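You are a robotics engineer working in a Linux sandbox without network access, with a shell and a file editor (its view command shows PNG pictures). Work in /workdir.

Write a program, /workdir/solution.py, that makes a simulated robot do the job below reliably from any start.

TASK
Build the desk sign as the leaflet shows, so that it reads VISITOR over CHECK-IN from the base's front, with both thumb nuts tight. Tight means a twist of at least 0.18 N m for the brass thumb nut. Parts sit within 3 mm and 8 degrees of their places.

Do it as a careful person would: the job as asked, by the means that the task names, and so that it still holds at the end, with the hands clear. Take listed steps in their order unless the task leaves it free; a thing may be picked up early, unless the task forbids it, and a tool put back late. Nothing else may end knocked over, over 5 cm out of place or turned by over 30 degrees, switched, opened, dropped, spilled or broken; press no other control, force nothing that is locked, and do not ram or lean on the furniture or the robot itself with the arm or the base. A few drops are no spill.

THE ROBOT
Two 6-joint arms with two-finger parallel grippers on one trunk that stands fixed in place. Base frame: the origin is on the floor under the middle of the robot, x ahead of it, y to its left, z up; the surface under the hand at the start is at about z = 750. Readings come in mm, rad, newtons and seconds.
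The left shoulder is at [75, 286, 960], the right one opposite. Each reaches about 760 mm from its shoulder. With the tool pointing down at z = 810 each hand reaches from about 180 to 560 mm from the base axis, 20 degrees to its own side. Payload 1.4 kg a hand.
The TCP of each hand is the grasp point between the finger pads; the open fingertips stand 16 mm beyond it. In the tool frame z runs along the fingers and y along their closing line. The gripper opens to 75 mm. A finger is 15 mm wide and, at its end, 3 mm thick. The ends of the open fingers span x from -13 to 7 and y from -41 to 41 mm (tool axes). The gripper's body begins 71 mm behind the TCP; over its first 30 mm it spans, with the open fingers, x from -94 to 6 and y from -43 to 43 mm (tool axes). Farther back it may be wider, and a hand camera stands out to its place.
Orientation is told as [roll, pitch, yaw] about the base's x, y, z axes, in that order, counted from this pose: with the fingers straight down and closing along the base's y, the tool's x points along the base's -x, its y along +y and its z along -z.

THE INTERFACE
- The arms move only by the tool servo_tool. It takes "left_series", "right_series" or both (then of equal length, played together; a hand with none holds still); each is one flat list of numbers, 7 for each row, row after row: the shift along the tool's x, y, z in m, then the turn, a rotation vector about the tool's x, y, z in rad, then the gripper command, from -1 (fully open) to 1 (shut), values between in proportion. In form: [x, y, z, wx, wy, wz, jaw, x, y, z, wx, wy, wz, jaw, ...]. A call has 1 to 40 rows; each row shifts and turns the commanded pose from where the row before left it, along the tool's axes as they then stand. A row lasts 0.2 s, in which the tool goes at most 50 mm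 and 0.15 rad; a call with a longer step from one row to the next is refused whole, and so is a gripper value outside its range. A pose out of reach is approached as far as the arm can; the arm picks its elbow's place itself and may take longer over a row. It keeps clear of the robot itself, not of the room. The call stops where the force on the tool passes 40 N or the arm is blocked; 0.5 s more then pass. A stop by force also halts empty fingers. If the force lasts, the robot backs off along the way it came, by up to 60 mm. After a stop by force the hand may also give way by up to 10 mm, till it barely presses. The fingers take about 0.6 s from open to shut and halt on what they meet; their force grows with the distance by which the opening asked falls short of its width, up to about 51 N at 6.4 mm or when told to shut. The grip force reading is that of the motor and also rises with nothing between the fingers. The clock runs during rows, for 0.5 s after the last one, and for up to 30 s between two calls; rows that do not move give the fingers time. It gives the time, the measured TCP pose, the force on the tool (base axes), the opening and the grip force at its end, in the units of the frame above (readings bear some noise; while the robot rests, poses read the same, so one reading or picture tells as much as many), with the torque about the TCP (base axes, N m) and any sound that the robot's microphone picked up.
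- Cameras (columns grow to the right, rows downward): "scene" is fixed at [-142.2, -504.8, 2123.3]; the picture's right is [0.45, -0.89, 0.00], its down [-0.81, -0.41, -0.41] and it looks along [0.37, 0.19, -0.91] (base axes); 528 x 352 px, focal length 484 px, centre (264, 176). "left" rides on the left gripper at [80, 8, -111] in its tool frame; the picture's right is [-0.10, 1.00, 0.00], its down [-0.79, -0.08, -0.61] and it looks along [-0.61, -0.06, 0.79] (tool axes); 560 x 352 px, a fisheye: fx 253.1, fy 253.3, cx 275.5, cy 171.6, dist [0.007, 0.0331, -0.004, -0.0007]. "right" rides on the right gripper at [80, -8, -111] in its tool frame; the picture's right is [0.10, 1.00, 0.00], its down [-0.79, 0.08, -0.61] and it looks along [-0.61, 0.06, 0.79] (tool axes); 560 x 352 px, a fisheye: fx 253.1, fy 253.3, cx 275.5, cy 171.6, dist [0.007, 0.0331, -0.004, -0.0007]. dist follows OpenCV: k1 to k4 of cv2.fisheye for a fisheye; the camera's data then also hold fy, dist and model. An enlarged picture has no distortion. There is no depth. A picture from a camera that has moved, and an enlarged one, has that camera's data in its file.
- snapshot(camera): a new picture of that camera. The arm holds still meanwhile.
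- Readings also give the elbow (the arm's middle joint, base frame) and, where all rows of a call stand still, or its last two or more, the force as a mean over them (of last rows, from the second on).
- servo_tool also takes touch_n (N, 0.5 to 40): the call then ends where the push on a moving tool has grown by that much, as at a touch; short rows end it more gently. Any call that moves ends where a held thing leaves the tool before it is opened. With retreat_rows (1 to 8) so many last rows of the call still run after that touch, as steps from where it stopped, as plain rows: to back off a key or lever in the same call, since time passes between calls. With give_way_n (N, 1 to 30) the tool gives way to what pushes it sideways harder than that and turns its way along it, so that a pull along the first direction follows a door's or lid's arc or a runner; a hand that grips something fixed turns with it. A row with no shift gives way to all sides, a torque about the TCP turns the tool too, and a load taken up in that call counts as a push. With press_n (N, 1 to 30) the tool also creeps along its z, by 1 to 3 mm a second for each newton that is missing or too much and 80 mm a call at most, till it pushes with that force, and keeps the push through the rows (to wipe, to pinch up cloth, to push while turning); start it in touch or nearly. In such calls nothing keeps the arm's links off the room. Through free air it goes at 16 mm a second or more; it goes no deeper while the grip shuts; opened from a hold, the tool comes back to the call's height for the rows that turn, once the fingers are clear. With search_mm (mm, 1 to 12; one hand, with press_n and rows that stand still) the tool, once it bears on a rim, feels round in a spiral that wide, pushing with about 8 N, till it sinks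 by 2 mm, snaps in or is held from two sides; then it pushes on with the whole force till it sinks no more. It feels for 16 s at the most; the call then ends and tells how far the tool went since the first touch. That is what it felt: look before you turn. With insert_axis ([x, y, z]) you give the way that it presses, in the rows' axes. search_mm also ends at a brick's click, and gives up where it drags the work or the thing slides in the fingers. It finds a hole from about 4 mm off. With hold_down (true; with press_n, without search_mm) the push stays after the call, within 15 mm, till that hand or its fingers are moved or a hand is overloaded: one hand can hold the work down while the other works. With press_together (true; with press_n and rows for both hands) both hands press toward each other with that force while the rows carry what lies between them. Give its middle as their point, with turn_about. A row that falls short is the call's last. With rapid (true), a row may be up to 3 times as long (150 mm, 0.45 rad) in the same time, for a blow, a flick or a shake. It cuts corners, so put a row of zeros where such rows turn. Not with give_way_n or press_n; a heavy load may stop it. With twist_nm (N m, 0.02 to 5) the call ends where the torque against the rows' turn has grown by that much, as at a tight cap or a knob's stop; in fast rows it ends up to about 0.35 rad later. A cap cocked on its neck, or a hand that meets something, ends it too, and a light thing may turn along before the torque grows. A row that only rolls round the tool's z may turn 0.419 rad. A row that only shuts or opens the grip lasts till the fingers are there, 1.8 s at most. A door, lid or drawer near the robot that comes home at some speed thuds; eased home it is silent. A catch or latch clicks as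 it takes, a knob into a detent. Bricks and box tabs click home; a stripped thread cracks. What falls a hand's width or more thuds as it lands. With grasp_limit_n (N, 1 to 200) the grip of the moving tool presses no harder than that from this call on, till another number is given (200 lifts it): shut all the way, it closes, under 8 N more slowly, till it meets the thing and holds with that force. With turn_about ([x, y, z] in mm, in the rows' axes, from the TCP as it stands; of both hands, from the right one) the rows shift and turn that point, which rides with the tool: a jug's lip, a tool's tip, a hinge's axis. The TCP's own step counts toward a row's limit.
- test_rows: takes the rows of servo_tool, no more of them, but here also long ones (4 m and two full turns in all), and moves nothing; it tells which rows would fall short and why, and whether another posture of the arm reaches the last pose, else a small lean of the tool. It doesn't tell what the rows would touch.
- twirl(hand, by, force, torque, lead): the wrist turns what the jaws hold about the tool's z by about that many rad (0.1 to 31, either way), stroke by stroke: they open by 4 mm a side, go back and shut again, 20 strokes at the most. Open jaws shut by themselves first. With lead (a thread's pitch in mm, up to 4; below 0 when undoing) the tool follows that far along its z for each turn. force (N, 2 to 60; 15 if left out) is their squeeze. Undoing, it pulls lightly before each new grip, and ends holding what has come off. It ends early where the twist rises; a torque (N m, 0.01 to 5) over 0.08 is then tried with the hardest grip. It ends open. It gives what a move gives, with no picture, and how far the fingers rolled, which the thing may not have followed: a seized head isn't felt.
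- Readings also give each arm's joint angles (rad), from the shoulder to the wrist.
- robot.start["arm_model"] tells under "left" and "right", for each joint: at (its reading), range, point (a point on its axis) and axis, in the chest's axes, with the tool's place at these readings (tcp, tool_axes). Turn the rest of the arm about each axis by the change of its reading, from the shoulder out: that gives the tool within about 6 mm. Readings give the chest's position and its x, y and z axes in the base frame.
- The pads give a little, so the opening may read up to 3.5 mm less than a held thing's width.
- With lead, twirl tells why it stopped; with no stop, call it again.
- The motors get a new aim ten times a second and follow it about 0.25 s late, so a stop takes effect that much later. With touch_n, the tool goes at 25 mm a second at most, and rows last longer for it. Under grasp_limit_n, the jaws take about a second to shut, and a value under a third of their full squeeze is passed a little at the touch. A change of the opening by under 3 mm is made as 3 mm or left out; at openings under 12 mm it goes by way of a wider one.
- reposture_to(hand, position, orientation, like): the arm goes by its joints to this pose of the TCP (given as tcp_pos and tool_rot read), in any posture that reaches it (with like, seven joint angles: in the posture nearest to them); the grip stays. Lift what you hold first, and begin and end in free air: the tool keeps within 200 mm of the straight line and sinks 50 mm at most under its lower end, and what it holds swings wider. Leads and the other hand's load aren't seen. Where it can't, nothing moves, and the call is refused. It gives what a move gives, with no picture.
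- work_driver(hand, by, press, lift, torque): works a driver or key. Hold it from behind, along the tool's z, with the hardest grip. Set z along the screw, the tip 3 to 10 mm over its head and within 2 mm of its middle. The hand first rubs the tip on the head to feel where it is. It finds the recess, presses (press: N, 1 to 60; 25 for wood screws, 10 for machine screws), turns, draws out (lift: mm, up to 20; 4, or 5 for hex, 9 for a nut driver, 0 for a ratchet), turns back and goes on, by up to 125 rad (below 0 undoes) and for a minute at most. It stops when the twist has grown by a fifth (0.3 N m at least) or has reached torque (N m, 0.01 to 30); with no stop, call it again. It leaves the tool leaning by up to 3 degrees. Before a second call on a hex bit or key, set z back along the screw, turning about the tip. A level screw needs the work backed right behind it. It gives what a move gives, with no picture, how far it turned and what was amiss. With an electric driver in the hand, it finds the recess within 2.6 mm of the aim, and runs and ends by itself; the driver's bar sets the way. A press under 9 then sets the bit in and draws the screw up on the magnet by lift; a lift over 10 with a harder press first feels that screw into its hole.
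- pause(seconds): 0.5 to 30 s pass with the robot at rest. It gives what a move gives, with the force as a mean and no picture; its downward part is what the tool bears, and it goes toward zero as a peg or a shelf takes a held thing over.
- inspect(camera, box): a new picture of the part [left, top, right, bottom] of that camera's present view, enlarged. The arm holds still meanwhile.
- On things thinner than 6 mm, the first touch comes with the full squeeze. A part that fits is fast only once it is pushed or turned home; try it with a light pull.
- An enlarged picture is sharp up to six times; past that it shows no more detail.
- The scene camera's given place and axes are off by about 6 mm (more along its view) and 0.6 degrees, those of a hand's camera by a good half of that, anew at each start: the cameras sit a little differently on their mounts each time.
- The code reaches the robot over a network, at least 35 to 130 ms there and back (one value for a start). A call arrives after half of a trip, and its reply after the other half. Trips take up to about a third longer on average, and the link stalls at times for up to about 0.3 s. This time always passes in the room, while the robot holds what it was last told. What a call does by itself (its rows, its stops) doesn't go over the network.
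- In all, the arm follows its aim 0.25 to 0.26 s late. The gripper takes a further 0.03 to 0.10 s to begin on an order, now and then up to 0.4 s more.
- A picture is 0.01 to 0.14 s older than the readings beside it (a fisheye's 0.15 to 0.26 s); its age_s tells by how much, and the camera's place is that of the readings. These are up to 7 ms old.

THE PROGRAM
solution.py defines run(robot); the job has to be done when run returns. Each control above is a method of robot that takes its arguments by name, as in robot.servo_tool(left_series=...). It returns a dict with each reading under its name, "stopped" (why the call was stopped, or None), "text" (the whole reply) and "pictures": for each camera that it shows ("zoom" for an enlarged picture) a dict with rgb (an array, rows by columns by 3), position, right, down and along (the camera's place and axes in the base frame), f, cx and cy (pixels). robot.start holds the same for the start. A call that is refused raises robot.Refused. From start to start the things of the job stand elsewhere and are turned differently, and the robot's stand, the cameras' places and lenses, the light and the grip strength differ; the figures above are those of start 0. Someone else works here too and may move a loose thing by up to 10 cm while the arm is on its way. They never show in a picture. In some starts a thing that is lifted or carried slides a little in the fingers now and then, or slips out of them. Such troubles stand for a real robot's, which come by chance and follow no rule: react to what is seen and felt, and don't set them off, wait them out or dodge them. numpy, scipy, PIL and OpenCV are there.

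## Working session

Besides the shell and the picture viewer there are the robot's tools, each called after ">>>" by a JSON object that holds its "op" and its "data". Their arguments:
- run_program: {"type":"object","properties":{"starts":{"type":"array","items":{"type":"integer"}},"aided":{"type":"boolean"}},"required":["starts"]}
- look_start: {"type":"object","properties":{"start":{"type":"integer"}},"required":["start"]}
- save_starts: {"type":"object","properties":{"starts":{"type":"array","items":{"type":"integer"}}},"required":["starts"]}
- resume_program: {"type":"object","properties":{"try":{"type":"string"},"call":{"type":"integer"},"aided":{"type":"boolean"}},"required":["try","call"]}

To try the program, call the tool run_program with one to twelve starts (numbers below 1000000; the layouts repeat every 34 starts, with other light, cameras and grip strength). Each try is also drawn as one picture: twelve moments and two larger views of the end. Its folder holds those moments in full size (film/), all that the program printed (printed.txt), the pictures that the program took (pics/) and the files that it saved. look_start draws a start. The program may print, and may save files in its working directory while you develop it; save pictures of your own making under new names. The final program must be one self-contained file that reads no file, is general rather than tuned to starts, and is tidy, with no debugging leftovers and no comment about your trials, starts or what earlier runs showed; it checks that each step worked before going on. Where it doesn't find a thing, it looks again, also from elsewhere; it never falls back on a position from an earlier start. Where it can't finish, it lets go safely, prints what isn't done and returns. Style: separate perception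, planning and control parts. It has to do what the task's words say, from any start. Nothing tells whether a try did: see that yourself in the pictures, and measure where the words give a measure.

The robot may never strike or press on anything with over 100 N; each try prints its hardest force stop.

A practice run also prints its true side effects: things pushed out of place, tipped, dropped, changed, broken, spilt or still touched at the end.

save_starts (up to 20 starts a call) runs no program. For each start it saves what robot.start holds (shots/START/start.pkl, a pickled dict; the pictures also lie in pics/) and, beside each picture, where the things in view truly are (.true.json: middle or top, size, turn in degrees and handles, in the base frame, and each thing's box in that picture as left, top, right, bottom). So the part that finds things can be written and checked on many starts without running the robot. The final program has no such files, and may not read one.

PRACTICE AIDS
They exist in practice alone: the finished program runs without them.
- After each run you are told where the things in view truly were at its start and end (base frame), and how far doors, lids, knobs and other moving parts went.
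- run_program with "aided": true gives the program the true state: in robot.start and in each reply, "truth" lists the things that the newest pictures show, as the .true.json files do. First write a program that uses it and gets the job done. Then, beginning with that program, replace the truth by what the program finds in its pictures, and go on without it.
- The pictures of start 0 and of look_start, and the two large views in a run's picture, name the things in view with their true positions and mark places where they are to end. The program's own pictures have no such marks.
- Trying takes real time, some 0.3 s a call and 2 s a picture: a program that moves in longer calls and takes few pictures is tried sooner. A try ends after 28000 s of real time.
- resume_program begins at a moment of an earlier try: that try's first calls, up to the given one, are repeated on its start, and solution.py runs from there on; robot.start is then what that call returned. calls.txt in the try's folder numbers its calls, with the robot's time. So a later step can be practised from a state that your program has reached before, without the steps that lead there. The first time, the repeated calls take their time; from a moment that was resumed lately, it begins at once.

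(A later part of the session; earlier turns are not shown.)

```bash
cd /workdir; cat src/30_shapes.py src/40_picture.py
```

```text
# ======================================================================================
# Models: the things of the job and the gripper
# ======================================================================================
# Every part's x points away from the reader, its y to the reader's left and its z up.

DESK = 750.0
TILE = np.array([12.0, 30.0, 48.0])
SLOT_SIZE, SLOT_PITCH, SLOT_DEPTH = (13.2, 31.2), 34.0, 7.0
LOWER_ROW, UPPER_ROW = "CHECK-IN", "VISITOR"
HALF_LENGTH, POST_Y = 168.0, 152.0
PLATE_TOP, BASE_TOP = 6.0, 22.0
POST_STEPS = ((8.5, 63.5), (6.0, 119.5), (3.0, 143.5))
POST_TIP = POST_STEPS[-1][1]
NUT_HEAD, NUT_COLLAR = (13.0, -3.0, 8.0), (9.5, -8.0, -3.0)
TRAY_TOP, TRAY_FLOOR = 11.0, 5.0

BLUE, WARM, BRASS, BRIGHT, DARK = range(5)
Edges = namedtuple("Edges", "points along inward cue")


def join_edges(parts):
    parts = [Edges(np.zeros((0, 3)), np.zeros((0, 3)), np.zeros((0, 3)), np.zeros(0, int)), *parts]
    return Edges(*(np.concatenate(column) for column in zip(*parts)))


def line_edge(start, end, inward, cue, step=3.0, trim=1.5):
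    start, end = np.array(start, float), np.array(end, float)
    length = np.linalg.norm(end - start)
    along = (end - start) / length
    count = max(2, int(length / step))
    points = start + np.linspace(trim, length - trim, count)[:, None] * along
    return Edges(points, np.tile(along, (count, 1)), np.tile(inward, (count, 1)) * 1.0,
                 np.full(count, cue))


def ring_edge(radius, height, centre, cue, outside=False, count=16):
    points = circle(radius, height, count, centre)
    radial = circle(1, 0, count)
    return Edges(points, np.cross(UP, radial), radial if outside else -radial, np.full(count, cue))


def box_outline(eye, low, high, cue, step, bevel=0.0):
    """The edges of a box that bound it as seen from the eye."""
    bounds, axes, parts = np.array([low, high], float), np.eye(3), []
    facing = np.array([eye < bounds[0], eye > bounds[1]])
    for a, b, c in ((0, 1, 2), (0, 2, 1), (1, 2, 0)):
        for i, j in itertools.product((0, 1), (0, 1)):
            if facing[i, a] != facing[j, b]:
                inward = (1 - 2 * i) * axes[a] + (1 - 2 * j) * axes[b]
                corner = bounds[i, a] * axes[a] + bounds[j, b] * axes[b] + bevel * inward
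                parts.append(line_edge(corner + bounds[0, c] * axes[c],
                                       corner + bounds[1, c] * axes[c], inward, cue, step))
    return parts


def cylinder_outline(eye, radius, bottom, top, centre, cue, step=3.0):
    offset = eye[:2] - centre
    if np.linalg.norm(offset) < radius + 3:
        return []
    parts = []
    for side in (-1, 1):
        angle = heading(offset) + side * np.arccos(radius / np.linalg.norm(offset))
        radial = np.array([np.cos(angle), np.sin(angle), 0])
        foot = np.r_[centre, 0] + radius * radial
        parts.append(line_edge(foot + bottom * UP, foot + top * UP, -radial, cue, step))
    return parts


def slot_y(index, count):
    return ((count - 1) / 2 - index) * SLOT_PITCH


def slot_rims(count, height):
    x, y = np.array(SLOT_SIZE) / 2
    parts = []
    for middle in slot_y(np.arange(count), count):
        for s in (-1, 1):
            parts.append(line_edge((s * x, middle - y, height), (s * x, middle + y, height),
                                   (s, 0, 0), BRIGHT, 5.0, 3.0))
            parts.append(line_edge((-x, middle + s * y, height), (x, middle + s * y, height),
                                   (0, s, 0), BRIGHT, 3.0, 2.5))
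    return parts


class Thing:
    """A rigid part: its pose, its convex pieces and the edges by which it is seen."""

    solids = ()

    def __init__(self, pose):
        self.pose = pose

    @property
    def place(self):
        return self.pose[:3, 3]

    def distance(self, points):
        local = transform(inverse(self.pose), points)
        return np.min([solid.distance(local) for solid in self.solids], axis=0)


class Tile(Thing):
    """Its origin is its middle; the letter is on the face toward -x."""

    solids = (Solid.box(-TILE / 2, TILE / 2),)
    radius, colour = 30.0, "blue"
    letter, held = None, False

    def outline(self, eye):
        parts = box_outline(eye, -TILE / 2, TILE / 2, BLUE, 2.0 if self.held else 3.0, 0.2)
        if self.held and np.all(np.abs(eye[1:]) > TILE[1:] / 2):
            corner = np.r_[0, np.sign(eye[1:]) * (TILE[1:] / 2 - 0.2)]
            lower = 1 + np.argmin(self.pose[2, 1:3] * np.sign(eye[1:]))
            inward = -corner * (np.arange(3) != lower)
            parts.append(line_edge(corner - (6, 0, 0), corner + (6, 0, 0), unit(inward), DARK, 1.5))
        return join_edges(parts)


class Nut(Thing):
    """Its origin is its middle; z runs from the collar to the knurled head."""

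    solids = (Solid.cylinder(*NUT_HEAD), Solid.cylinder(*NUT_COLLAR))
    radius, colour = 16.0, "brass"

    def outline(self, eye):
        parts = []
        for radius, bottom, top in (NUT_HEAD, NUT_COLLAR):
            parts += cylinder_outline(eye, radius, bottom, top, (0, 0), BRASS, 2.0)
            for height, up in ((bottom, -1), (top, 1)):
                ring = ring_edge(radius, height, (0, 0), BRASS, count=32)
                bounds = ((eye[2] - height) * up > 0) != (((ring.points - eye) * ring.inward).sum(1) > 0)
                ring = ring._replace(inward=ring.inward - up * UP)
                parts.append(Edges(*(column[bounds] for column in ring)))
        edges = join_edges(parts)
        beyond = eye + 2 * (edges.points - 0.5 * edges.inward - eye)
        bounds = ~np.any([solid.hides(eye, beyond) for solid in self.solids], axis=0)
        return Edges(*(column[bounds] for column in edges))


class Tray(Thing):
    """A flat block with a grid of slots and the peg for a nut."""

    solids = (Solid.box((-100, -85, 0), (100, 85, TRAY_TOP)),
              Solid.cylinder(2.5, TRAY_TOP, TRAY_TOP + 9, (-75, -52)))
    slots = [(x, y) for x in (75, 0) for y in (-52, 0, 52)] + [(-75, 52)]
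    radius = 135.0


class Leaflet(Thing):
    """A leaning board; its origin is the middle of its foot."""

    face = frame(rot_y(30 * DEG))
    solids = (Solid(np.r_[transform(face, box_corners((-2, -213, 0), (6, 213, 303))),
                          box_corners((0, -213, 0), (170, 213, 0))]),)
    radius = 380.0


class Stand(Thing):
    """The slab on which the robot's arms stand; it reaches over the desk's edge."""

    bounds = ((-100, -435, 800), (160, 435, 860))
    solids = (Solid.box(*bounds), Solid.cylinder(60, 860, 1010, (60, -300)),
              Solid.cylinder(60, 860, 1010, (60, 300)))
    radius = 1200.0

    def outline(self, eye):
        edges = join_edges(box_outline(eye, *self.bounds, DARK, 15.0))
        return Edges(*(column[edges.points[:, 0] > 90] for column in edges))


class Base(Thing):
    """Its origin is on the desk, under the middle of the row of slots."""

    radius = 230.0
    posts = [(0.0, -POST_Y), (0.0, POST_Y)]
    strip = ((-20, -HALF_LENGTH, PLATE_TOP), (20, HALF_LENGTH, BASE_TOP))
    solids = (Solid.box(*strip), Solid.box((-45, -172, 0), (45, 172, PLATE_TOP)),
              *(Solid.cylinder(radius, BASE_TOP, top, post)
                for post in posts for radius, top in POST_STEPS))
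    rims = slot_rims(len(LOWER_ROW), BASE_TOP)

    def outline(self, eye):
        parts = box_outline(eye, *self.strip, WARM, 8.0) + self.rims
        for post in self.posts:
            bottom = BASE_TOP
            for radius, top in POST_STEPS:
                parts += cylinder_outline(eye, radius, bottom, top - 1, post, WARM)
                bottom = top
        return join_edges(parts)


class Rail(Thing):
    """Its origin is the middle of its underside."""

    radius = 170.0

    def __init__(self, pose, slotted):
        super().__init__(pose)
        self.slotted = slotted
        self.height, self.hole = (14.0, 6.65) if slotted else (10.0, 3.75)
        self.bounds = ((-14, -HALF_LENGTH, 0), (14, HALF_LENGTH, self.height))
        self.solids = (Solid.box(*self.bounds),)
        self.rims = [ring_edge(self.hole, self.height, post, BRIGHT, True) for post in Base.posts]
        if slotted:
            self.rims += slot_rims(len(UPPER_ROW), self.height)

    def outline(self, eye):
        return join_edges(box_outline(eye, *self.bounds, WARM, 8.0) + self.rims)


class Fingertips(Thing):
    """The open fingers as their own camera sees them; they tell how it is mounted."""

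    def __init__(self, picture):
        self.picture = picture

    @property
    def pose(self):
        return self.picture.tool

    def outline(self, eye):
        parts = []
        for s in (-1, 1):
            parts += [line_edge((6.9, s * 40.15, 12), (7, s * 43.65, -8), (0, -s, 0), DARK, 2, 0),
                      line_edge((7, s * 46.8, -18), (7, s * 57.7, -44), (0, -s, 0), DARK, 2.8, 0),
                      line_edge((-14.2, s * 37.5, 6), (-30.2, s * 37.5, -18), (0, s, 0), DARK, 2.8, 0),
                      line_edge((5.9, s * 38.5, 16), (5.9, s * 39.3, 16), (0, 0, -1), DARK, 0.25, 0)]
        return join_edges(parts)


FINGER_SECTIONS = ((16, -8, 3), (-10, -26, 6.5), (-48, -58, 22), (-60, -94, 23))


@functools.lru_cache(maxsize=None)
def gripper_solids(gap):
    """The fingers and the body, in the tool's frame."""
    def slab(z, back, thickness, side):
        return [(x, side * (gap / 2 + t), z) for x in (back, 7) for t in (0, thickness)]

    fingers = [Solid(slab(*lower, side) + slab(*upper, side))
               for side in (-1, 1) for lower, upper in zip(FINGER_SECTIONS, FINGER_SECTIONS[1:])]
    width = max(43, gap / 2 + 23)
    return fingers + [Solid.box((-94, -width, -101), (7, width, -60)),
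                      Solid.cylinder(32, -200, -101, (-44, 0))]


def arc(centre, radii, start, end):
    angles = np.linspace(start, end, 24) * DEG
    return list(np.c_[np.cos(angles), np.sin(angles)] * radii + centre)


STROKES = {
    "-": [[(-5, 0), (5, 0)]],
    "C": [arc((1, 0), (8.3, 11.7), 35, 325)],
    "E": [[(7, 11.5), (-6.5, 11.5), (-6.5, -11.5), (7, -11.5)], [(-6.5, 0), (4.5, 0)]],
    "H": [[(-7.3, 11.5), (-7.3, -11.5)], [(7.3, 11.5), (7.3, -11.5)], [(-7.3, 0), (7.3, 0)]],
    "I": [[(0, 11.5), (0, -11.5)]],
    "K": [[(-6.5, 11.5), (-6.5, -11.5)], [(7.3, 11.5), (-6.5, -2)], [(-2, 2), (7.5, -11.5)]],
    "N": [[(-7.3, -11.5), (-7.3, 11.5), (7.3, -11.5), (7.3, 11.5)]],
    "O": [arc((0, 0), (8.3, 11.7), 0, 360)],
    "R": [[(-6, -11.5), (-6, 11.5), *arc((1, 5.7), 5.8, 90, -90), (-6, 0)], [(0, 0), (7, -11.5)]],
    "S": [arc((0, 5.8), (6.5, 5.8), 25, 270) + arc((0, -5.8), (6.5, 5.8), 90, -155)],
    "T": [[(-8, 11.5), (8, 11.5)], [(0, 11.5), (0, -11.5)]],
    "V": [[(-8.3, 11.5), (0, -11.5), (8.3, 11.5)]],
}
SAME_UPSIDE_DOWN = "-HINOS"


# ======================================================================================
# Perception: pictures
# ======================================================================================

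CUE_WEIGHTS = np.array([[-1, 0, 1], [1, 0, -1], [0, 1, -1], [1 / 3] * 3, [-1 / 3] * 3], np.float32)
CUE_LEVEL = np.array([0.1, 0.25, 0.45, -9, -9])
CUE_CONTRAST = np.array([0.15, 0.18, 0.25, 0.12, 0.3])

Sighting = namedtuple("Sighting", "picture thing points normals expected")


def camera_pose(data):
    u, _, vt = np.linalg.svd(np.array([data["right"], data["down"], data["along"]], float).T)
    return frame(u @ vt, data["position"])


def sample(image, pixels):
    """Values of an image at pixel places of any shape."""
    count = pixels.size // 2
    flat = np.resize(np.clip(pixels, -9, 9999).astype(np.float32), (count // 1000 + 1, 1000, 2))
    values = cv2.remap(image.astype(np.float32), flat, None, cv2.INTER_LINEAR)
    return values.reshape(-1, *image.shape[2:])[:count].reshape(pixels.shape[:-1] + image.shape[2:])


class Picture:
    """A picture of a hand camera, with the arm's state in which it was taken."""

    def __init__(self, data, arm, command, gap, white):
        self.rgb = np.asarray(data["rgb"], np.uint8)
        self.arm, self.gap = arm, gap
        self.focal = np.array([data["f"], data.get("fy", data["f"])], float)
        self.centre = np.array([data["cx"], data["cy"]], float) - 0.5
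        self.distortion = np.array(data["dist"]) if data.get("model") == "fisheye" else None
        self.joints = arm.backward(camera_pose(data) @ inverse(arm.mount))
        self.preload = np.clip((command - self.joints) / 0.003, -1, 1)
        self.white = white
        self.wobble = np.zeros(6)
        self.masks = {}
        self.response = None
        self.update()

    def update(self):
        self.pose = self.arm.true_camera(self.joints, self.preload) @ twist_frame(self.wobble)
        self.tool = self.pose @ inverse(self.arm.true_mount())
        self.eye = self.pose[:3, 3]

    def seen_from(self, joints):
        """The same lens in another posture, for working out what it would show."""
        view = copy.copy(self)
        view.joints, view.wobble = joints, np.zeros(6)
        view.update()
        return view

    def _bent(self, angles):
        return angles * np.polyval(np.r_[self.distortion[::-1], 1], angles**2)

    def project(self, points):
        local = (points - self.eye) @ self.pose[:3, :3]
        if self.distortion is None:
            scale = 1 / np.maximum(local[..., 2], 1e-3)
        else:
            radius = np.maximum(np.hypot(local[..., 0], local[..., 1]), 1e-9)
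            scale = self._bent(np.minimum(np.arctan2(radius, local[..., 2]), 1.6)) / radius
        return local[..., :2] * scale[..., None] * self.focal + self.centre

    def rays(self, pixels):
        """Unit sight lines in the camera's axes."""
        plane = (pixels - self.centre) / self.focal
        if self.distortion is None:
            return unit(np.concatenate([plane, np.ones_like(plane[..., :1])], -1))
        radius = np.linalg.norm(plane, axis=-1, keepdims=True)
        table = np.linspace(0, 1.5, 600)
        angle = np.interp(radius, self._bent(table), table)
        return np.concatenate([unit(plane) * np.sin(angle), np.cos(angle)], -1)

    def on_level(self, pixels, height):
        """Where the sight lines of these pixels come down to a height."""
        rays = self.rays(pixels) @ self.pose[:3, :3].T
        return self.eye + rays * (height - self.eye[2]) / np.minimum(rays[..., 2:], -1e-3)

    def in_frame(self, pixels, border=3):
        inside = np.all((pixels >= border) & (pixels < np.array(self.rgb.shape[1::-1]) - border), -1)
        if self.distortion is not None:
            inside &= np.linalg.norm(pixels - self.centre, axis=-1) < 284 - border
        return inside

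    def behind_gripper(self, points, margin):
        eye = self.arm.true_mount()[:3, 3]
        local = transform(inverse(self.tool), points)
        return np.any([s.hides(eye, local, margin) for s in gripper_solids(round(self.gap))], 0)

    def logs(self):
        """Logarithms of the colours; the desk is neutral."""
        return np.log(cv2.GaussianBlur(self.rgb.astype(np.float32), (0, 0), 0.7) + 6) - self.white

    def mask(self, name):
        if name not in self.masks:
            self.masks[name] = getattr(self, "_mask_" + name)().astype(np.uint8)
        return self.masks[name]

    def _mask_open(self):
        height, width = self.rgb.shape[:2]
        pixels = np.stack(np.meshgrid(np.arange(1.5, width, 4), np.arange(1.5, height, 4)), -1)
        far = transform(self.pose, 500 * self.rays(pixels))
        free = self.in_frame(pixels, 1) & ~self.behind_gripper(far, 3.0)
        return cv2.resize(free.astype(np.uint8), (width, height), interpolation=cv2.INTER_NEAREST)

    def _mask_blue(self):
        blue = (self.logs() @ CUE_WEIGHTS[BLUE] > 0.21).astype(np.uint8)
        disc = cv2.getStructuringElement(cv2.MORPH_ELLIPSE, (int(self.focal[0] / 80) * 2 + 1,) * 2)
        return ndimage.binary_fill_holes(cv2.morphologyEx(blue, cv2.MORPH_CLOSE, disc))

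    def _mask_brass(self):
        red, green, blue = np.moveaxis(self.logs(), 2, 0)
        return (green - blue > 0.6) & (green - blue > 1.3 * (red - green))

    def _mask_wood(self):
        return (self.logs() @ CUE_WEIGHTS[WARM] > 0.27) & (self.mask("brass") == 0)

    def _mask_grey(self):
        logs = self.logs()
        grey = np.ptp(logs, axis=2) < 0.16
        return grey & (logs.mean(2) > np.percentile(logs.mean(2)[self.mask("open") > 0], 85) - 0.65)

    def shows(self, name, points):
        """Whether the points are in view, and whether they have that colour there."""
        pixels = np.rint(self.project(points)).astype(int)
        column = np.clip(pixels[..., 0], 0, self.rgb.shape[1] - 1)
        row = np.clip(pixels[..., 1], 0, self.rgb.shape[0] - 1)
        seen = (column == pixels[..., 0]) & (row == pixels[..., 1])
        seen &= self.mask("open")[row, column] > 0
        return seen, seen & (self.mask(name)[row, column] > 0)

    def hidden(self, points, things, margin=0.5):
        hidden = np.zeros(points.shape[:-1], bool)
        for thing in things:
            back = inverse(thing.pose)
            eye, local = transform(back, self.eye), transform(back, points)
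            near = np.linalg.norm(np.cross(unit(local - eye), eye), axis=-1) < thing.radius + 2
            if near.any():
                for solid in thing.solids:
                    hidden[near] |= solid.hides(eye, local[near], margin)
        return hidden

    def sight(self, thing, reach, others=()):
        """Find the thing's edges within `reach` mm of where they are expected."""
        edges = thing.outline(transform(inverse(thing.pose), self.eye))
        points = transform(thing.pose, edges.points)
        pixels = self.project(points)
        keep = self.in_frame(pixels, 5)
        if keep.any() and thing.solids:
            keep[keep] = ~(self.behind_gripper(points[keep], 1.0)
                           | self.hidden(points[keep], [thing], -0.4)
                           | self.hidden(points[keep], [o for o in others if o is not thing]))
        edges, points, pixels = Edges(*(c[keep] for c in edges)), points[keep], pixels[keep]
        if not keep.any():
            return Sighting(self, thing, points, points, 0)
        axes = thing.pose[:3, :3].T
        along = unit(self.project(points + 0.1 * edges.along @ axes) - pixels)
        across = along[:, ::-1] * [1, -1]
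        inner = self.project(points + 0.1 * edges.inward @ axes) - pixels
        across *= np.where((inner * across).sum(1) < 0, -1, 1)[:, None]
        distance = np.linalg.norm(points - self.eye, axis=1)
        window = np.clip(reach * self.focal[0] / distance, 1.5, 40)
        offset, found = self._search(pixels, across, window, edges.cue)
        pixels = pixels + offset[:, None] * across
        normals = unit(np.cross(self.rays(pixels), self.rays(pixels + along)))
        normals /= np.hypot(0.4 / self.focal[0], 0.12 / distance)[:, None]
        return Sighting(self, thing, edges.points[found], normals[found], len(points))

    def _search(self, pixels, across, window, cue):
        """The step of the right kind along each search line, to a fraction of a pixel."""
        steps = np.arange(-np.ceil(window.max()) - 3, np.ceil(window.max()) + 3.1, 0.5)
        lines = pixels[:, None] + steps[:, None] * across[:, None]
        along = across[:, None, ::-1] * [1, -1]
        colours = sample(self.rgb, np.stack([lines - along, lines, lines + along])).mean(0)
        slope = np.linalg.norm(ndimage.gaussian_filter1d(colours, 1.6, axis=1, order=1), axis=2)
        level = np.einsum("ijk,ik->ij", np.log(colours + 6) - self.white, CUE_WEIGHTS[cue])
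        level = ndimage.gaussian_filter1d(level, 1.0, axis=1)
        inner, outer = np.roll(level, -3, 1), np.roll(level, 3, 1)
        good = (slope >= np.roll(slope, 1, 1)) & (slope > np.roll(slope, -1, 1)) & (slope > 1.0)
        good &= (inner - outer > CUE_CONTRAST[cue, None]) & (inner > CUE_LEVEL[cue, None])
        if cue[0] == BLUE:
            good &= np.roll(sample(self.mask("blue"), lines), 5, 1) < 0.5
        good &= (np.abs(steps) <= window[:, None]) & self.in_frame(lines, 2)
        score = good * np.sqrt(slope) * (inner - outer) * np.exp(-(steps / window[:, None])**2)
        best, rows = np.clip(score.argmax(1), 1, len(steps) - 2), np.arange(len(pixels))
        before, peak, after = (slope[rows, best + k] for k in (-1, 0, 1))
        fraction = (before - after) / np.minimum(2 * (before - 2 * peak + after), -1e-6)
        return steps[best] + 0.5 * np.clip(fraction, -1, 1), good[rows, best]


def balance_white(pictures):
    """The colour cast of one camera, from the bright grey surfaces below it."""
    casts = []
    for picture in pictures:
        logs = picture.logs()[10:130, 150:410].reshape(-1, 3) + picture.white
        logs = logs[logs.mean(1) > np.median(logs.mean(1))]
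        casts.append(np.median(logs - logs[:, 1:2], axis=0))
    return np.median(casts, axis=0).astype(np.float32)
```

```bash
cd /workdir; cat src/45_adjust.py src/50_find.py
```

```text
# ======================================================================================
# Perception: fitting arms and things to what is seen
# ======================================================================================

WOBBLE = np.r_[[0.08 * DEG] * 3, [0.35] * 3]
FREE = np.r_[[30 * DEG] * 3, [30.0] * 3]
LEVEL = np.r_[1e-5, 1e-5, 30 * DEG, 30.0, 30.0, 10.0]
ON_LEVEL = np.r_[LEVEL[:5], 1e-3]
UPRIGHT = np.r_[0.3 * DEG, 0.3 * DEG, 30 * DEG, 30.0, 30.0, 3.0]
SPOT_HEIGHT, SPOT_SPREAD = DESK + 28, 6.0


def spread_along(pose, spread):
    """A spread that is given in a pose's own axes."""
    return np.kron(np.eye(2), pose[:3, :3]) * spread


def misfit(sighting):
    """Errors of a sighting, and how they change with the camera's and the thing's twist."""
    picture, thing = sighting.picture, sighting.thing
    world = transform(thing.pose, sighting.points)
    local = (world - picture.eye) @ picture.pose[:3, :3]
    normals = sighting.normals / np.linalg.norm(local, axis=1, keepdims=True)
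    turned = normals @ picture.pose[:3, :3].T
    return ((normals * local).sum(1), -np.c_[np.cross(local, normals), normals],
            np.c_[np.cross(world - thing.place, turned), turned])


def agreement(sightings):
    """About the share of the expected edge points that were found where they belong."""
    good = sum(np.exp(-(misfit(s)[0] / 3)**2).sum() for s in sightings if len(s.points))
    return good / max(sum(s.expected for s in sightings), 1)


def adjust(sightings, loose, arms=(), wobble=WOBBLE, rounds=4, tolerance=1.5):
    """Robust least squares over arm errors, single pictures' poses and things' poses.

    `loose` maps each thing that may move to its expected pose and the spread about it: six
    numbers for the base's axes, or a matrix whose columns are the twists of one spread.
    """
    loose = {thing: (pose, np.diag(spread) if spread.ndim == 1 else spread)
             for thing, (pose, spread) in loose.items()}
    sightings = [s for s in sightings if len(s.points)]
    pictures = [] if wobble is None else list(dict.fromkeys(s.picture for s in sightings))
    columns, size = {}, 0
    for key, count in [*((a, len(Arm.SPREAD)) for a in arms), *((k, 6) for k in [*pictures, *loose])]:
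        columns[key] = np.arange(size, size + count)
        size += count
    for _ in range(rounds):
        matrix, gradient = np.eye(size), np.zeros(size)
        for arm in arms:
            gradient[columns[arm]] = (arm.errors - Arm.TYPICAL) / Arm.SPREAD
        for picture in pictures:
            gradient[columns[picture]] = picture.wobble / wobble
        for thing, (expected, spread) in loose.items():
            gradient[columns[thing]] = np.linalg.solve(spread, difference(expected, thing.pose))
        for sighting in sightings:
            picture, thing = sighting.picture, sighting.thing
            errors, by_camera, by_thing = misfit(sighting)
            blocks = []
            if isinstance(thing, Fingertips):
                blocks.append((columns[picture.arm][Arm.MOUNT], by_camera * Arm.SPREAD[Arm.MOUNT]))
            else:
                if picture in columns:
                    blocks.append((columns[picture], by_camera * wobble))
                if picture.arm in columns:
                    if picture.response is None:
                        picture.response = picture.arm.camera_response(picture.joints, picture.preload)
                    blocks.append((columns[picture.arm], by_camera @ picture.response))
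                if thing in loose:
                    blocks.append((columns[thing], by_thing @ loose[thing][1]))
            if not blocks:
                continue
            index = np.concatenate([b[0] for b in blocks])
            slopes = np.concatenate([b[1] for b in blocks], axis=1)
            weighted = slopes.T / (1 + (errors / tolerance)**2)
            matrix[np.ix_(index, index)] += weighted @ slopes
            gradient[index] += weighted @ errors
        step = -np.linalg.solve(matrix, gradient)
        for arm in arms:
            arm.errors = arm.errors + step[columns[arm]] * Arm.SPREAD
        for picture in pictures:
            picture.wobble = picture.wobble + step[columns[picture]] * wobble
            picture.update()
        for thing, (_, spread) in loose.items():
            thing.pose = nudged(thing.pose, spread @ step[columns[thing]])


def refine(thing, pictures, others, reaches, spread=FREE, far=480.0):
    """Fit a thing's pose to its edges in pictures whose poses stay; gives the agreement."""
    pictures = [p for p in pictures if np.linalg.norm(p.eye - thing.place) < far]
    expected, sightings = thing.pose, []
    for reach in reaches:
        sightings = [p.sight(thing, reach, others) for p in pictures]
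        adjust(sightings, {thing: (expected, spread)}, wobble=None, rounds=3, tolerance=max(1.5, reach))
    return agreement(sightings)


def sight_fingers(arm, pictures):
    """Fit the camera's mount to the fingers, which stay dark while all else changes."""
    picture = copy.copy(pictures[0])
    picture.rgb = np.sort([p.rgb for p in pictures], axis=0)[-2]
    for reach in (9, 5, 2.5, 1.5):
        sighting = picture.sight(Fingertips(picture), reach)
        adjust([sighting], {}, [arm], tolerance=max(1.5, 2 * reach))
    for other in pictures:
        other.update()
    return sighting


def tile_spots(picture):
    """Middles of the blue patches that have a tile's size, as pixels."""
    count, labels, stats, middles = cv2.connectedComponentsWithStats(picture.mask("blue"))
    cut = np.bincount(labels[picture.mask("open") == 0], minlength=count) > 0
    distance = np.linalg.norm(picture.on_level(middles, SPOT_HEIGHT) - picture.eye, axis=1)
    area = stats[:, cv2.CC_STAT_AREA] * (distance / picture.focal[0])**2
    return middles[~cut & (distance < 520) & (area > 250) & (area < 2200)]


def align_roughly(arm, pictures):
    """Fit an arm's errors so that the tiles fall on the same spots in all its pictures."""
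    spots = [tile_spots(p) for p in pictures]
    owner = np.concatenate([np.full(len(s), i) for i, s in enumerate(spots)])
    responses = [p.pose[:3, :3] @ arm.camera_response(p.joints, p.preload).reshape(2, 3, -1)
                 for p in pictures]
    free = np.ones(len(Arm.SPREAD), bool)
    free[Arm.MOUNT] = False
    rise = np.zeros(len(owner))
    for width in (22, 18, 15, 12, 10, 8, 6, 5, 4, 4, 3, 3):
        places, slopes, leans = [], [], []
        for picture, pixels, (turn, move) in zip(pictures, spots, responses):
            rays = picture.on_level(pixels, SPOT_HEIGHT) - picture.eye
            motion = move + np.cross(turn.T, rays[:, None]).transpose(0, 2, 1)
            motion -= (rays / rays[:, 2:])[:, :, None] * motion[:, 2:]
            places.append((picture.eye + rays)[:, :2])
            slopes.append(motion[:, :2] * free)
            leans.append(SPOT_SPREAD * rays[:, :2] / rays[:, 2:])
        places, slopes, leans = map(np.concatenate, (places, slopes, leans))
        lifted = places + leans * rise[:, None]
        first, second = cKDTree(lifted).query_pairs(3 * width, output_type="ndarray").T
        weights = np.exp(-((lifted[first] - lifted[second])**2).sum(1) / (2 * width**2))
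        weights *= owner[first] != owner[second]
        links = coo_matrix((weights > 0.3, (first, second)), (len(owner),) * 2).toarray()
        count, group = connected_components(links, directed=False)
        slopes = np.concatenate([slopes, leans[:, :, None] * np.eye(count)[group][:, None]], axis=2)
        slopes = slopes[first] - slopes[second]
        weighted = (slopes * weights[:, None, None] / (3 * width**2)).reshape(-1, slopes.shape[2]).T
        matrix = np.eye(len(weighted)) + weighted @ slopes.reshape(-1, len(weighted))
        gradient = np.r_[free * (arm.errors - Arm.TYPICAL) / Arm.SPREAD, np.zeros(count)]
        step = -np.linalg.solve(matrix, gradient + weighted @ (places[first] - places[second]).ravel())
        arm.errors = arm.errors + step[:len(free)] * Arm.SPREAD
        rise = step[len(free):][group]
        for picture in pictures:
            picture.update()

# ======================================================================================
# Perception: finding the things
# ======================================================================================

WORK_LOW, WORK_HIGH = np.array([100.0, -860.0]), np.array([800.0, 600.0])


def level_grid(height, step, low=WORK_LOW, high=WORK_HIGH):
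    x, y = np.meshgrid(np.arange(low[0], high[0], step), np.arange(low[1], high[1], step),
                       indexing="ij")
    return np.stack([x, y, np.full_like(x, height)], -1)


def poll(pictures, name, points, far=480.0, things=()):
    """In how many pictures each point is seen, and in what share of them it has that colour."""
    views, hits = np.zeros(points.shape[:-1]), np.zeros(points.shape[:-1])
    for picture in pictures:
        near = ((points - picture.eye)**2).sum(-1) < far**2
        if near.any():
            seen, hit = picture.shows(name, points[near])
            clear = ~picture.hidden(points[near], things)
            views[near] += seen & clear
            hits[near] += hit & clear
    return views, hits / np.maximum(views, 1)


def shades(pictures, points, far):
    """The log brightness of the points in each picture, masked where they aren't seen."""
    layers = []
    for picture in pictures:
        seen = picture.shows("open", points)[0] & (((points - picture.eye)**2).sum(-1) < far**2)
        grey = np.log(sample(picture.rgb.mean(2), picture.project(points)) + 6)
        layers.append(np.ma.array(grey, mask=~seen))
    return np.ma.stack(layers)


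def match_pattern(evidence, grid, pattern, yaws, apart, count):
    """The best poses on the desk of a pattern in a map, with their scores."""
    step = grid[1, 0, 0] - grid[0, 0, 0]
    offsets = level_grid(0, step, (-190, -190), (190.5, 190.5))
    best, turn = np.full(evidence.shape, -np.inf), np.zeros(evidence.shape)
    for yaw in yaws:
        kernel = sum(weight * region / region.sum() for weight, region
                     in pattern(*np.moveaxis(offsets @ rot_z(yaw), 2, 0)[:2]))
        score = cv2.filter2D(evidence.astype(np.float32), -1, kernel.astype(np.float32),
                             borderType=cv2.BORDER_CONSTANT)
        turn[score > best] = yaw
        best = np.maximum(best, score)
    matches = []
    for _ in range(count):
        cell = np.unravel_index(best.argmax(), best.shape)
        pose = frame(rot_z(turn[cell]), (*grid[cell][:2], DESK))
        matches.append((best[cell], pose))
        best[np.all(np.abs(transform(inverse(pose), grid)[..., :2]) < apart, axis=-1)] = -np.inf
    return matches


def wood_strips(pictures, half_width, height, yaws):
    """Poses on the desk of the long wooden strips, the most distinct first."""
    def pattern(x, y):
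        across, along = np.abs(x) - half_width, np.abs(y) - HALF_LENGTH
        return ((1.0, (across < 0) & (along < 0)), (-0.8, (np.abs(across - 11) < 9) & (along < 0)),
                (-0.2, (across < 0) & (np.abs(along - 11) < 9)))

    grid = level_grid(DESK + height, 2.0)
    near_views, near_share = poll(pictures, "wood", grid)
    views, share = poll(pictures, "wood", grid, 750.0)
    evidence = (2 * np.where(near_views > 0, near_share, share) - 1) * (views > 0)
    return [pose for score, pose in match_pattern(evidence, grid, pattern, yaws, (24, 300), 6)
            if score > 0.6]


def find_base(pictures):
    """The strip that bears the posts."""
    def post_score(pose):
        scores = []
        for post in Base.posts:
            around = level_grid(0, 3.0, (-9, -9), (10, 10)) + (*post, 0)
            points = transform(pose, around[:, :, None] + np.arange(30, 110, 10)[:, None] * UP)
            scores.append(poll(pictures, "brass", points)[1].mean(-1).max())
        return max(scores) + min(scores)

    strips = wood_strips(pictures, 20, BASE_TOP - 6, np.arange(-45, 46, 1.5) * DEG)
    scores = [post_score(pose) for pose in strips]
    return Base(strips[np.argmax(scores)]) if scores and max(scores) > 0.5 else None


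def find_rails(pictures, base):
    """The rails that lie about: for each kind the one that fits best."""
    found = {}
    for pose in wood_strips(pictures, 14, 20, np.arange(-90, 90, 1.5) * DEG):
        if np.abs(transform(inverse(base.pose), pose[:3, 3])[0]) < 25:
            continue
        rails = [Rail(raised(pose, 14), slotted) for slotted in (False, True)]
        fits = [refine(rail, pictures, [base], (8, 5, 3, 2), LEVEL, 650) for rail in rails]
        slotted = int(fits[1] > 0.6 and fits[1] > fits[0] - 0.15)
        if fits[slotted] > max(0.5, found.get(slotted, (0,))[0]):
            found[slotted] = fits[slotted], rails[slotted]
    return [rail for _, rail in found.values()]


def find_trays(pictures):
    def pattern(x, y):
        inside = np.maximum(np.abs(x) - 100, np.abs(y) - 85)
        slot = np.min([np.maximum(np.abs(x - a) - 6.5, np.abs(y - b) - 15.5) for a, b in Tray.slots], 0)
        return ((-1.0, slot < 0), (1.0, (slot > 1) & (slot < 8)),
                (1.0, np.abs(inside + 4) < 3), (-1.0, np.abs(inside - 4) < 3))

    grid = level_grid(DESK + TRAY_TOP, 2.0)
    layers = shades(pictures, grid, 430.0)
    detail = np.ma.stack([layer - cv2.blur(layer.data, (15, 15)) for layer in layers])
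    evidence = np.clip(detail.mean(0).filled(0), -0.12, 0.12)
    matches = match_pattern(evidence, grid, pattern, np.arange(-30, 31, 1.5) * DEG, (170, 150), 2)
    return [Tray(pose) for score, pose in matches if score > 0.1]


def find_leaflet(pictures, base):
    """The leaning plane behind the base that shows the leaflet's dark plan of the sign."""
    def board(x, y, yaw):
        return base.pose @ frame(rot_z(yaw), (x, y, 0))

    step, low = 4.0, np.array([130.0, -330.0, 0.0])
    volume = np.stack([level_grid(z, step, low[:2], (450, 260)) for z in np.arange(0, 84, step)], 2)
    layers = shades(pictures, transform(base.pose, volume), 620.0)
    shade = (layers - np.ma.median(layers.reshape(len(layers), -1), axis=1)[:, None, None, None])
    shade = shade.mean(0).filled(0)
    y, z = (a.ravel() for a in np.meshgrid(np.arange(-215, -4, 5.0), np.arange(18, 90, 3.0)))
    border = np.maximum(np.abs(y + 102) - 92, np.abs(z - 54) - 22)
    dark, light = np.abs(border + 4) < 3, np.abs(border - 5) < 4
    probes = transform(Leaflet.face, np.c_[0 * y, y, z][dark | light])
    weights = (light / light.sum() - dark / dark.sum())[dark | light]
    places = level_grid(0, 3.0, (150, -90), (350, 110)).reshape(-1, 3)
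    results = []
    for yaw in np.arange(-20, 21, 2) * DEG:
        cells = (places[:, None] + probes @ rot_z(yaw).T - low) / step
        scores = ndimage.map_coordinates(shade, np.moveaxis(cells, 2, 0), order=1) @ weights
        results.append((scores.max(), *places[scores.argmax(), :2], yaw))
    score, *where = max(results)
    return Leaflet(board(*where)) if score > 0.25 else None


def settled(pose, within=5 * DEG):
    """The pose set level if it is nearly so, and whether it was."""
    axis = np.abs(pose[2, :3]).argmax()
    upright = pose[:3, axis] * np.sign(pose[2, axis])
    if upright[2] < np.cos(within):
        return pose, False
    turn = unit(np.cross(upright, UP)) * np.arccos(min(upright[2], 1))
    return nudged(pose, np.r_[turn, 0, 0, 0]), True


def coloured_spots(pictures, colour, known, heights):
    """Spots that have the colour in nearly all the pictures that show them."""
    spots = []
    for height in heights:
        grid = level_grid(DESK + height, 3.0)
        views, share = poll(pictures, colour, grid, 520.0)
        marked = (views >= 2) & (share > 0.65)
        for thing in known:
            marked[marked] = thing.distance(grid[marked]) > 5
        labels = ndimage.label(marked)[0]
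        weight = ndimage.uniform_filter(marked * 1.0, 5) * marked
        while weight.max() > 0.35:
            cell = np.unravel_index(weight.argmax(), weight.shape)
            around = (np.linalg.norm(grid - grid[cell], axis=-1) < 30) & (labels == labels[cell])
            spot = grid[around].mean(0)
            weight[around] = 0
            if all(np.linalg.norm((spot - other)[:2]) > 22 for other in spots):
                spots.append(spot)
    return spots


class Hull:
    """The volume around a spot that has a colour in all pictures."""

    STEP = 2.5

    def __init__(self, pictures, colour, spot):
        self.low = np.r_[spot[:2] - 50, DESK - 10]
        heights = np.arange(self.low[2], spot[2] + 55, self.STEP)
        volume = np.stack([level_grid(z, self.STEP, self.low, self.low + 101) for z in heights], 2)
        self.share = np.clip((poll(pictures, colour, volume, 520.0)[1] - 0.4) / 0.5, 0, 1)

    def fill(self, inside, shell, axes, origins):
        """For many poses, how well a shape's inner points are in and its outer points are out."""
        points = np.einsum("nij,pj->inp", axes, np.r_[inside, shell]) + origins.T[:, :, None]
        values = ndimage.map_coordinates(self.share, (points - self.low[:, None, None]) / self.STEP,
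                                         order=1)
        sunk = np.maximum(DESK + 1 - points[2, :, :len(inside)].min(1), 0)
        return values[:, :len(inside)].mean(1) - 0.7 * values[:, len(inside):].mean(1) - 0.05 * sunk

    def best_pose(self, inside, shell, axes, origins, spread):
        """Improve the best of these poses by random steps; gives its score and the pose."""
        random = np.random.default_rng(0)
        for scale in (1, 0.8, 0.6, 0.4, 0.25):
            parents = np.repeat(np.argsort(-self.fill(inside, shell, axes, origins))[:5], 30)
            steps = random.normal(0, scale, (len(parents), 6)) * spread
            steps[::30] = 0
            axes = Rotation.from_rotvec(steps[:, :3]).as_matrix() @ axes[parents]
            origins = origins[parents] + steps[:, 3:]
        scores = self.fill(inside, shell, axes, origins)
        return scores.max(), frame(axes[scores.argmax()], origins[scores.argmax()])


def tile_guesses(hull, spot, plain):
    """Likely poses of a tile: standing, on its side, flat, and leaning."""
    lattice = np.array(list(itertools.product((-1, 0, 1), (-1, -0.4, 0.4, 1), (-1, -0.5, 0, 0.5, 1))))
    inside = lattice * (TILE / 2 - 2)
    shell = np.concatenate([np.where(np.arange(3) == k, lattice * (TILE / 2 + 3.5), inside)[
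        np.abs(lattice[:, k]) == 1] for k in range(3)])
    random, count, level, leaning = np.random.default_rng(0), 700, [], []
    for rest, size in zip((np.eye(3), rot_x(np.pi / 2), rot_y(np.pi / 2)), TILE[::-1]):
        axes = Rotation.from_euler("z", random.uniform(0, np.pi, count)).as_matrix() @ rest
        floors = random.choice([0, 0, TRAY_FLOOR, TRAY_TOP, BASE_TOP], count)
        origins = np.c_[spot[:2] + random.uniform(-13, 13, (count, 2)), DESK + floors + size / 2]
        level.append((*hull.best_pose(inside, shell, axes, origins, np.r_[0, 0, 0.15, 2.5, 2.5, 0]), LEVEL))
        if plain:
            break
        leaning.append((*hull.best_pose(inside, shell, axes, origins, np.r_[[0.2] * 3, [3.0] * 3]), FREE))
    return level[:1] + sorted(level[1:], key=lambda g: -g[0]) + sorted(leaning, key=lambda g: -g[0])


def nut_guesses(hull, spot, plain):
    """Likely poses of a nut: upright, and with its axis in other directions."""
    inside = np.r_[circle(10.5, 6, 10), circle(10.5, -1, 10), circle(5, 3, 5), circle(7, -6, 8)]
    shell = np.r_[circle(16, 6, 12), circle(16, -1, 12), circle(7, 11, 6), circle(13, -7, 8),
                  circle(6, -11, 5)]
    random, count, guesses = np.random.default_rng(0), 200, []
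    turns = [rot_z(yaw * DEG) @ rot_y(tilt * DEG)
             for tilt in (45, 90, 135) for yaw in range(0, 360, 45)] + [rot_y(np.pi)]
    for turn in [np.eye(3), *turns * (not plain)]:
        origins = np.c_[spot[:2] + random.uniform(-9, 9, (count, 2)), DESK + random.uniform(8, 32, count)]
        pose = hull.best_pose(inside, shell, np.tile(turn, (count, 1, 1)), origins, np.r_[0, 0, 0, 2, 2, 2])
        guesses.append((*pose, FREE if guesses else LEVEL))
    return guesses[:1] + sorted(guesses[1:], key=lambda g: -g[0])[:12]


def fit_at(kind, pictures, spot, others, plain=False):
    """The tile or nut at a spot, with how well it agrees; the plainest pose that fits wins."""
    guess = tile_guesses if kind is Tile else nut_guesses
    guesses = guess(Hull(pictures, kind.colour, spot), spot, plain)
    top, best = max(guess[0] for guess in guesses), (0.0, None)
    for score, pose, spread in guesses:
        if score < max(0.25, top - 0.25):
            continue
        thing = kind(pose)
        fit = refine(thing, pictures, others, (4, 2.5, 2), spread, 520.0)
        if fit > best[0] + (0.06 if spread is FREE and best[1] and settled(best[1].pose)[1] else 0):
            best = fit, thing
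        if best[0] > 0.78:
            break
    return best


def find_loose(kind, pictures, others, plain=False):
    """The tiles, or the nuts, that the pictures show besides those among the other things."""
    found = []
    known = [t for t in others if isinstance(t, (kind, Leaflet)) or (kind is Nut and isinstance(t, Base))]
    for spot in coloured_spots(pictures, kind.colour, known, (19, 8, 32)):
        if any(thing.distance(spot) < 3 for thing in found):
            continue
        fit, thing = fit_at(kind, pictures, spot, [*others, *found], plain)
        if fit > 0.3 and all(t.distance(thing.place) > 3 for t in [*found, *known]):
            thing.fit = fit
            found.append(thing)
    return found


def resting(thing):
    """What is expected of a thing's pose: level if it nearly is so, on the desk if near it."""
    pose, level = settled(thing.pose, 4 * DEG)
    if not level:
        return thing.pose, FREE
    lift = pose[2, 3] - DESK - (np.abs(pose[2, :3]) @ TILE / 2 if isinstance(thing, Tile) else 0)
    if isinstance(thing, Base) or (isinstance(thing, Tile) and abs(lift) < 2):
        return raised(pose, -lift), ON_LEVEL
    return pose, LEVEL


def sight_all(pictures, things, reach, others=()):
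    return [p.sight(thing, reach, [*things, *others]) for p in pictures for thing in things
            if np.linalg.norm(p.eye - thing.place) < 480 + min(thing.radius, 170)]


def calibrate_arm(arm, pictures):
    """Fit one arm's errors to its own pictures; gives its fingers' sighting and its base."""
    def standing(tile):
        return raised(settled(tile.pose)[0], SPOT_HEIGHT - 2 - tile.place[2]), UPRIGHT

    fingers = sight_fingers(arm, pictures)
    align_roughly(arm, pictures)
    tiles = [t for t in find_loose(Tile, pictures, [], plain=True) if t.fit > 0.4]
    for reach in (5, 4, 3):
        sightings = sight_all(pictures, tiles, reach)
        adjust([fingers, *sightings], {t: standing(t) for t in tiles}, [arm], tolerance=reach)
        tiles = [t for t in tiles if agreement([s for s in sightings if s.thing is t]) > 0.4]
    base = find_base(pictures)
    if base is not None:
        refine(base, pictures, tiles, (10, 6, 4), np.r_[[2 * DEG] * 3, [10.0] * 3], 700)
        level = frame(rot_z(heading(base.pose[:3, 0])), (*base.place[:2], DESK))
        for reach in (4, 3):
            loose = {base: (level, ON_LEVEL), **{t: standing(t) for t in tiles}}
            sightings = sight_all(pictures, [base, *tiles], reach)
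            adjust([fingers, *sightings], loose, [arm], tolerance=reach)
        base.fit = agreement([s for s in sightings if s.thing is base])
    return fingers, base


def move_arm(arm, pictures, motion):
    """Carry an arm's model, with its pictures, by a rigid motion of the room."""
    foot = shift(*arm.foot)
    moved = inverse(foot) @ motion @ foot @ twist_frame(arm.errors[Arm.FOOT])
    arm.errors[Arm.FOOT] = np.r_[rotation_vector(moved), moved[:3, 3]]
    for picture in pictures:
        picture.update()
```

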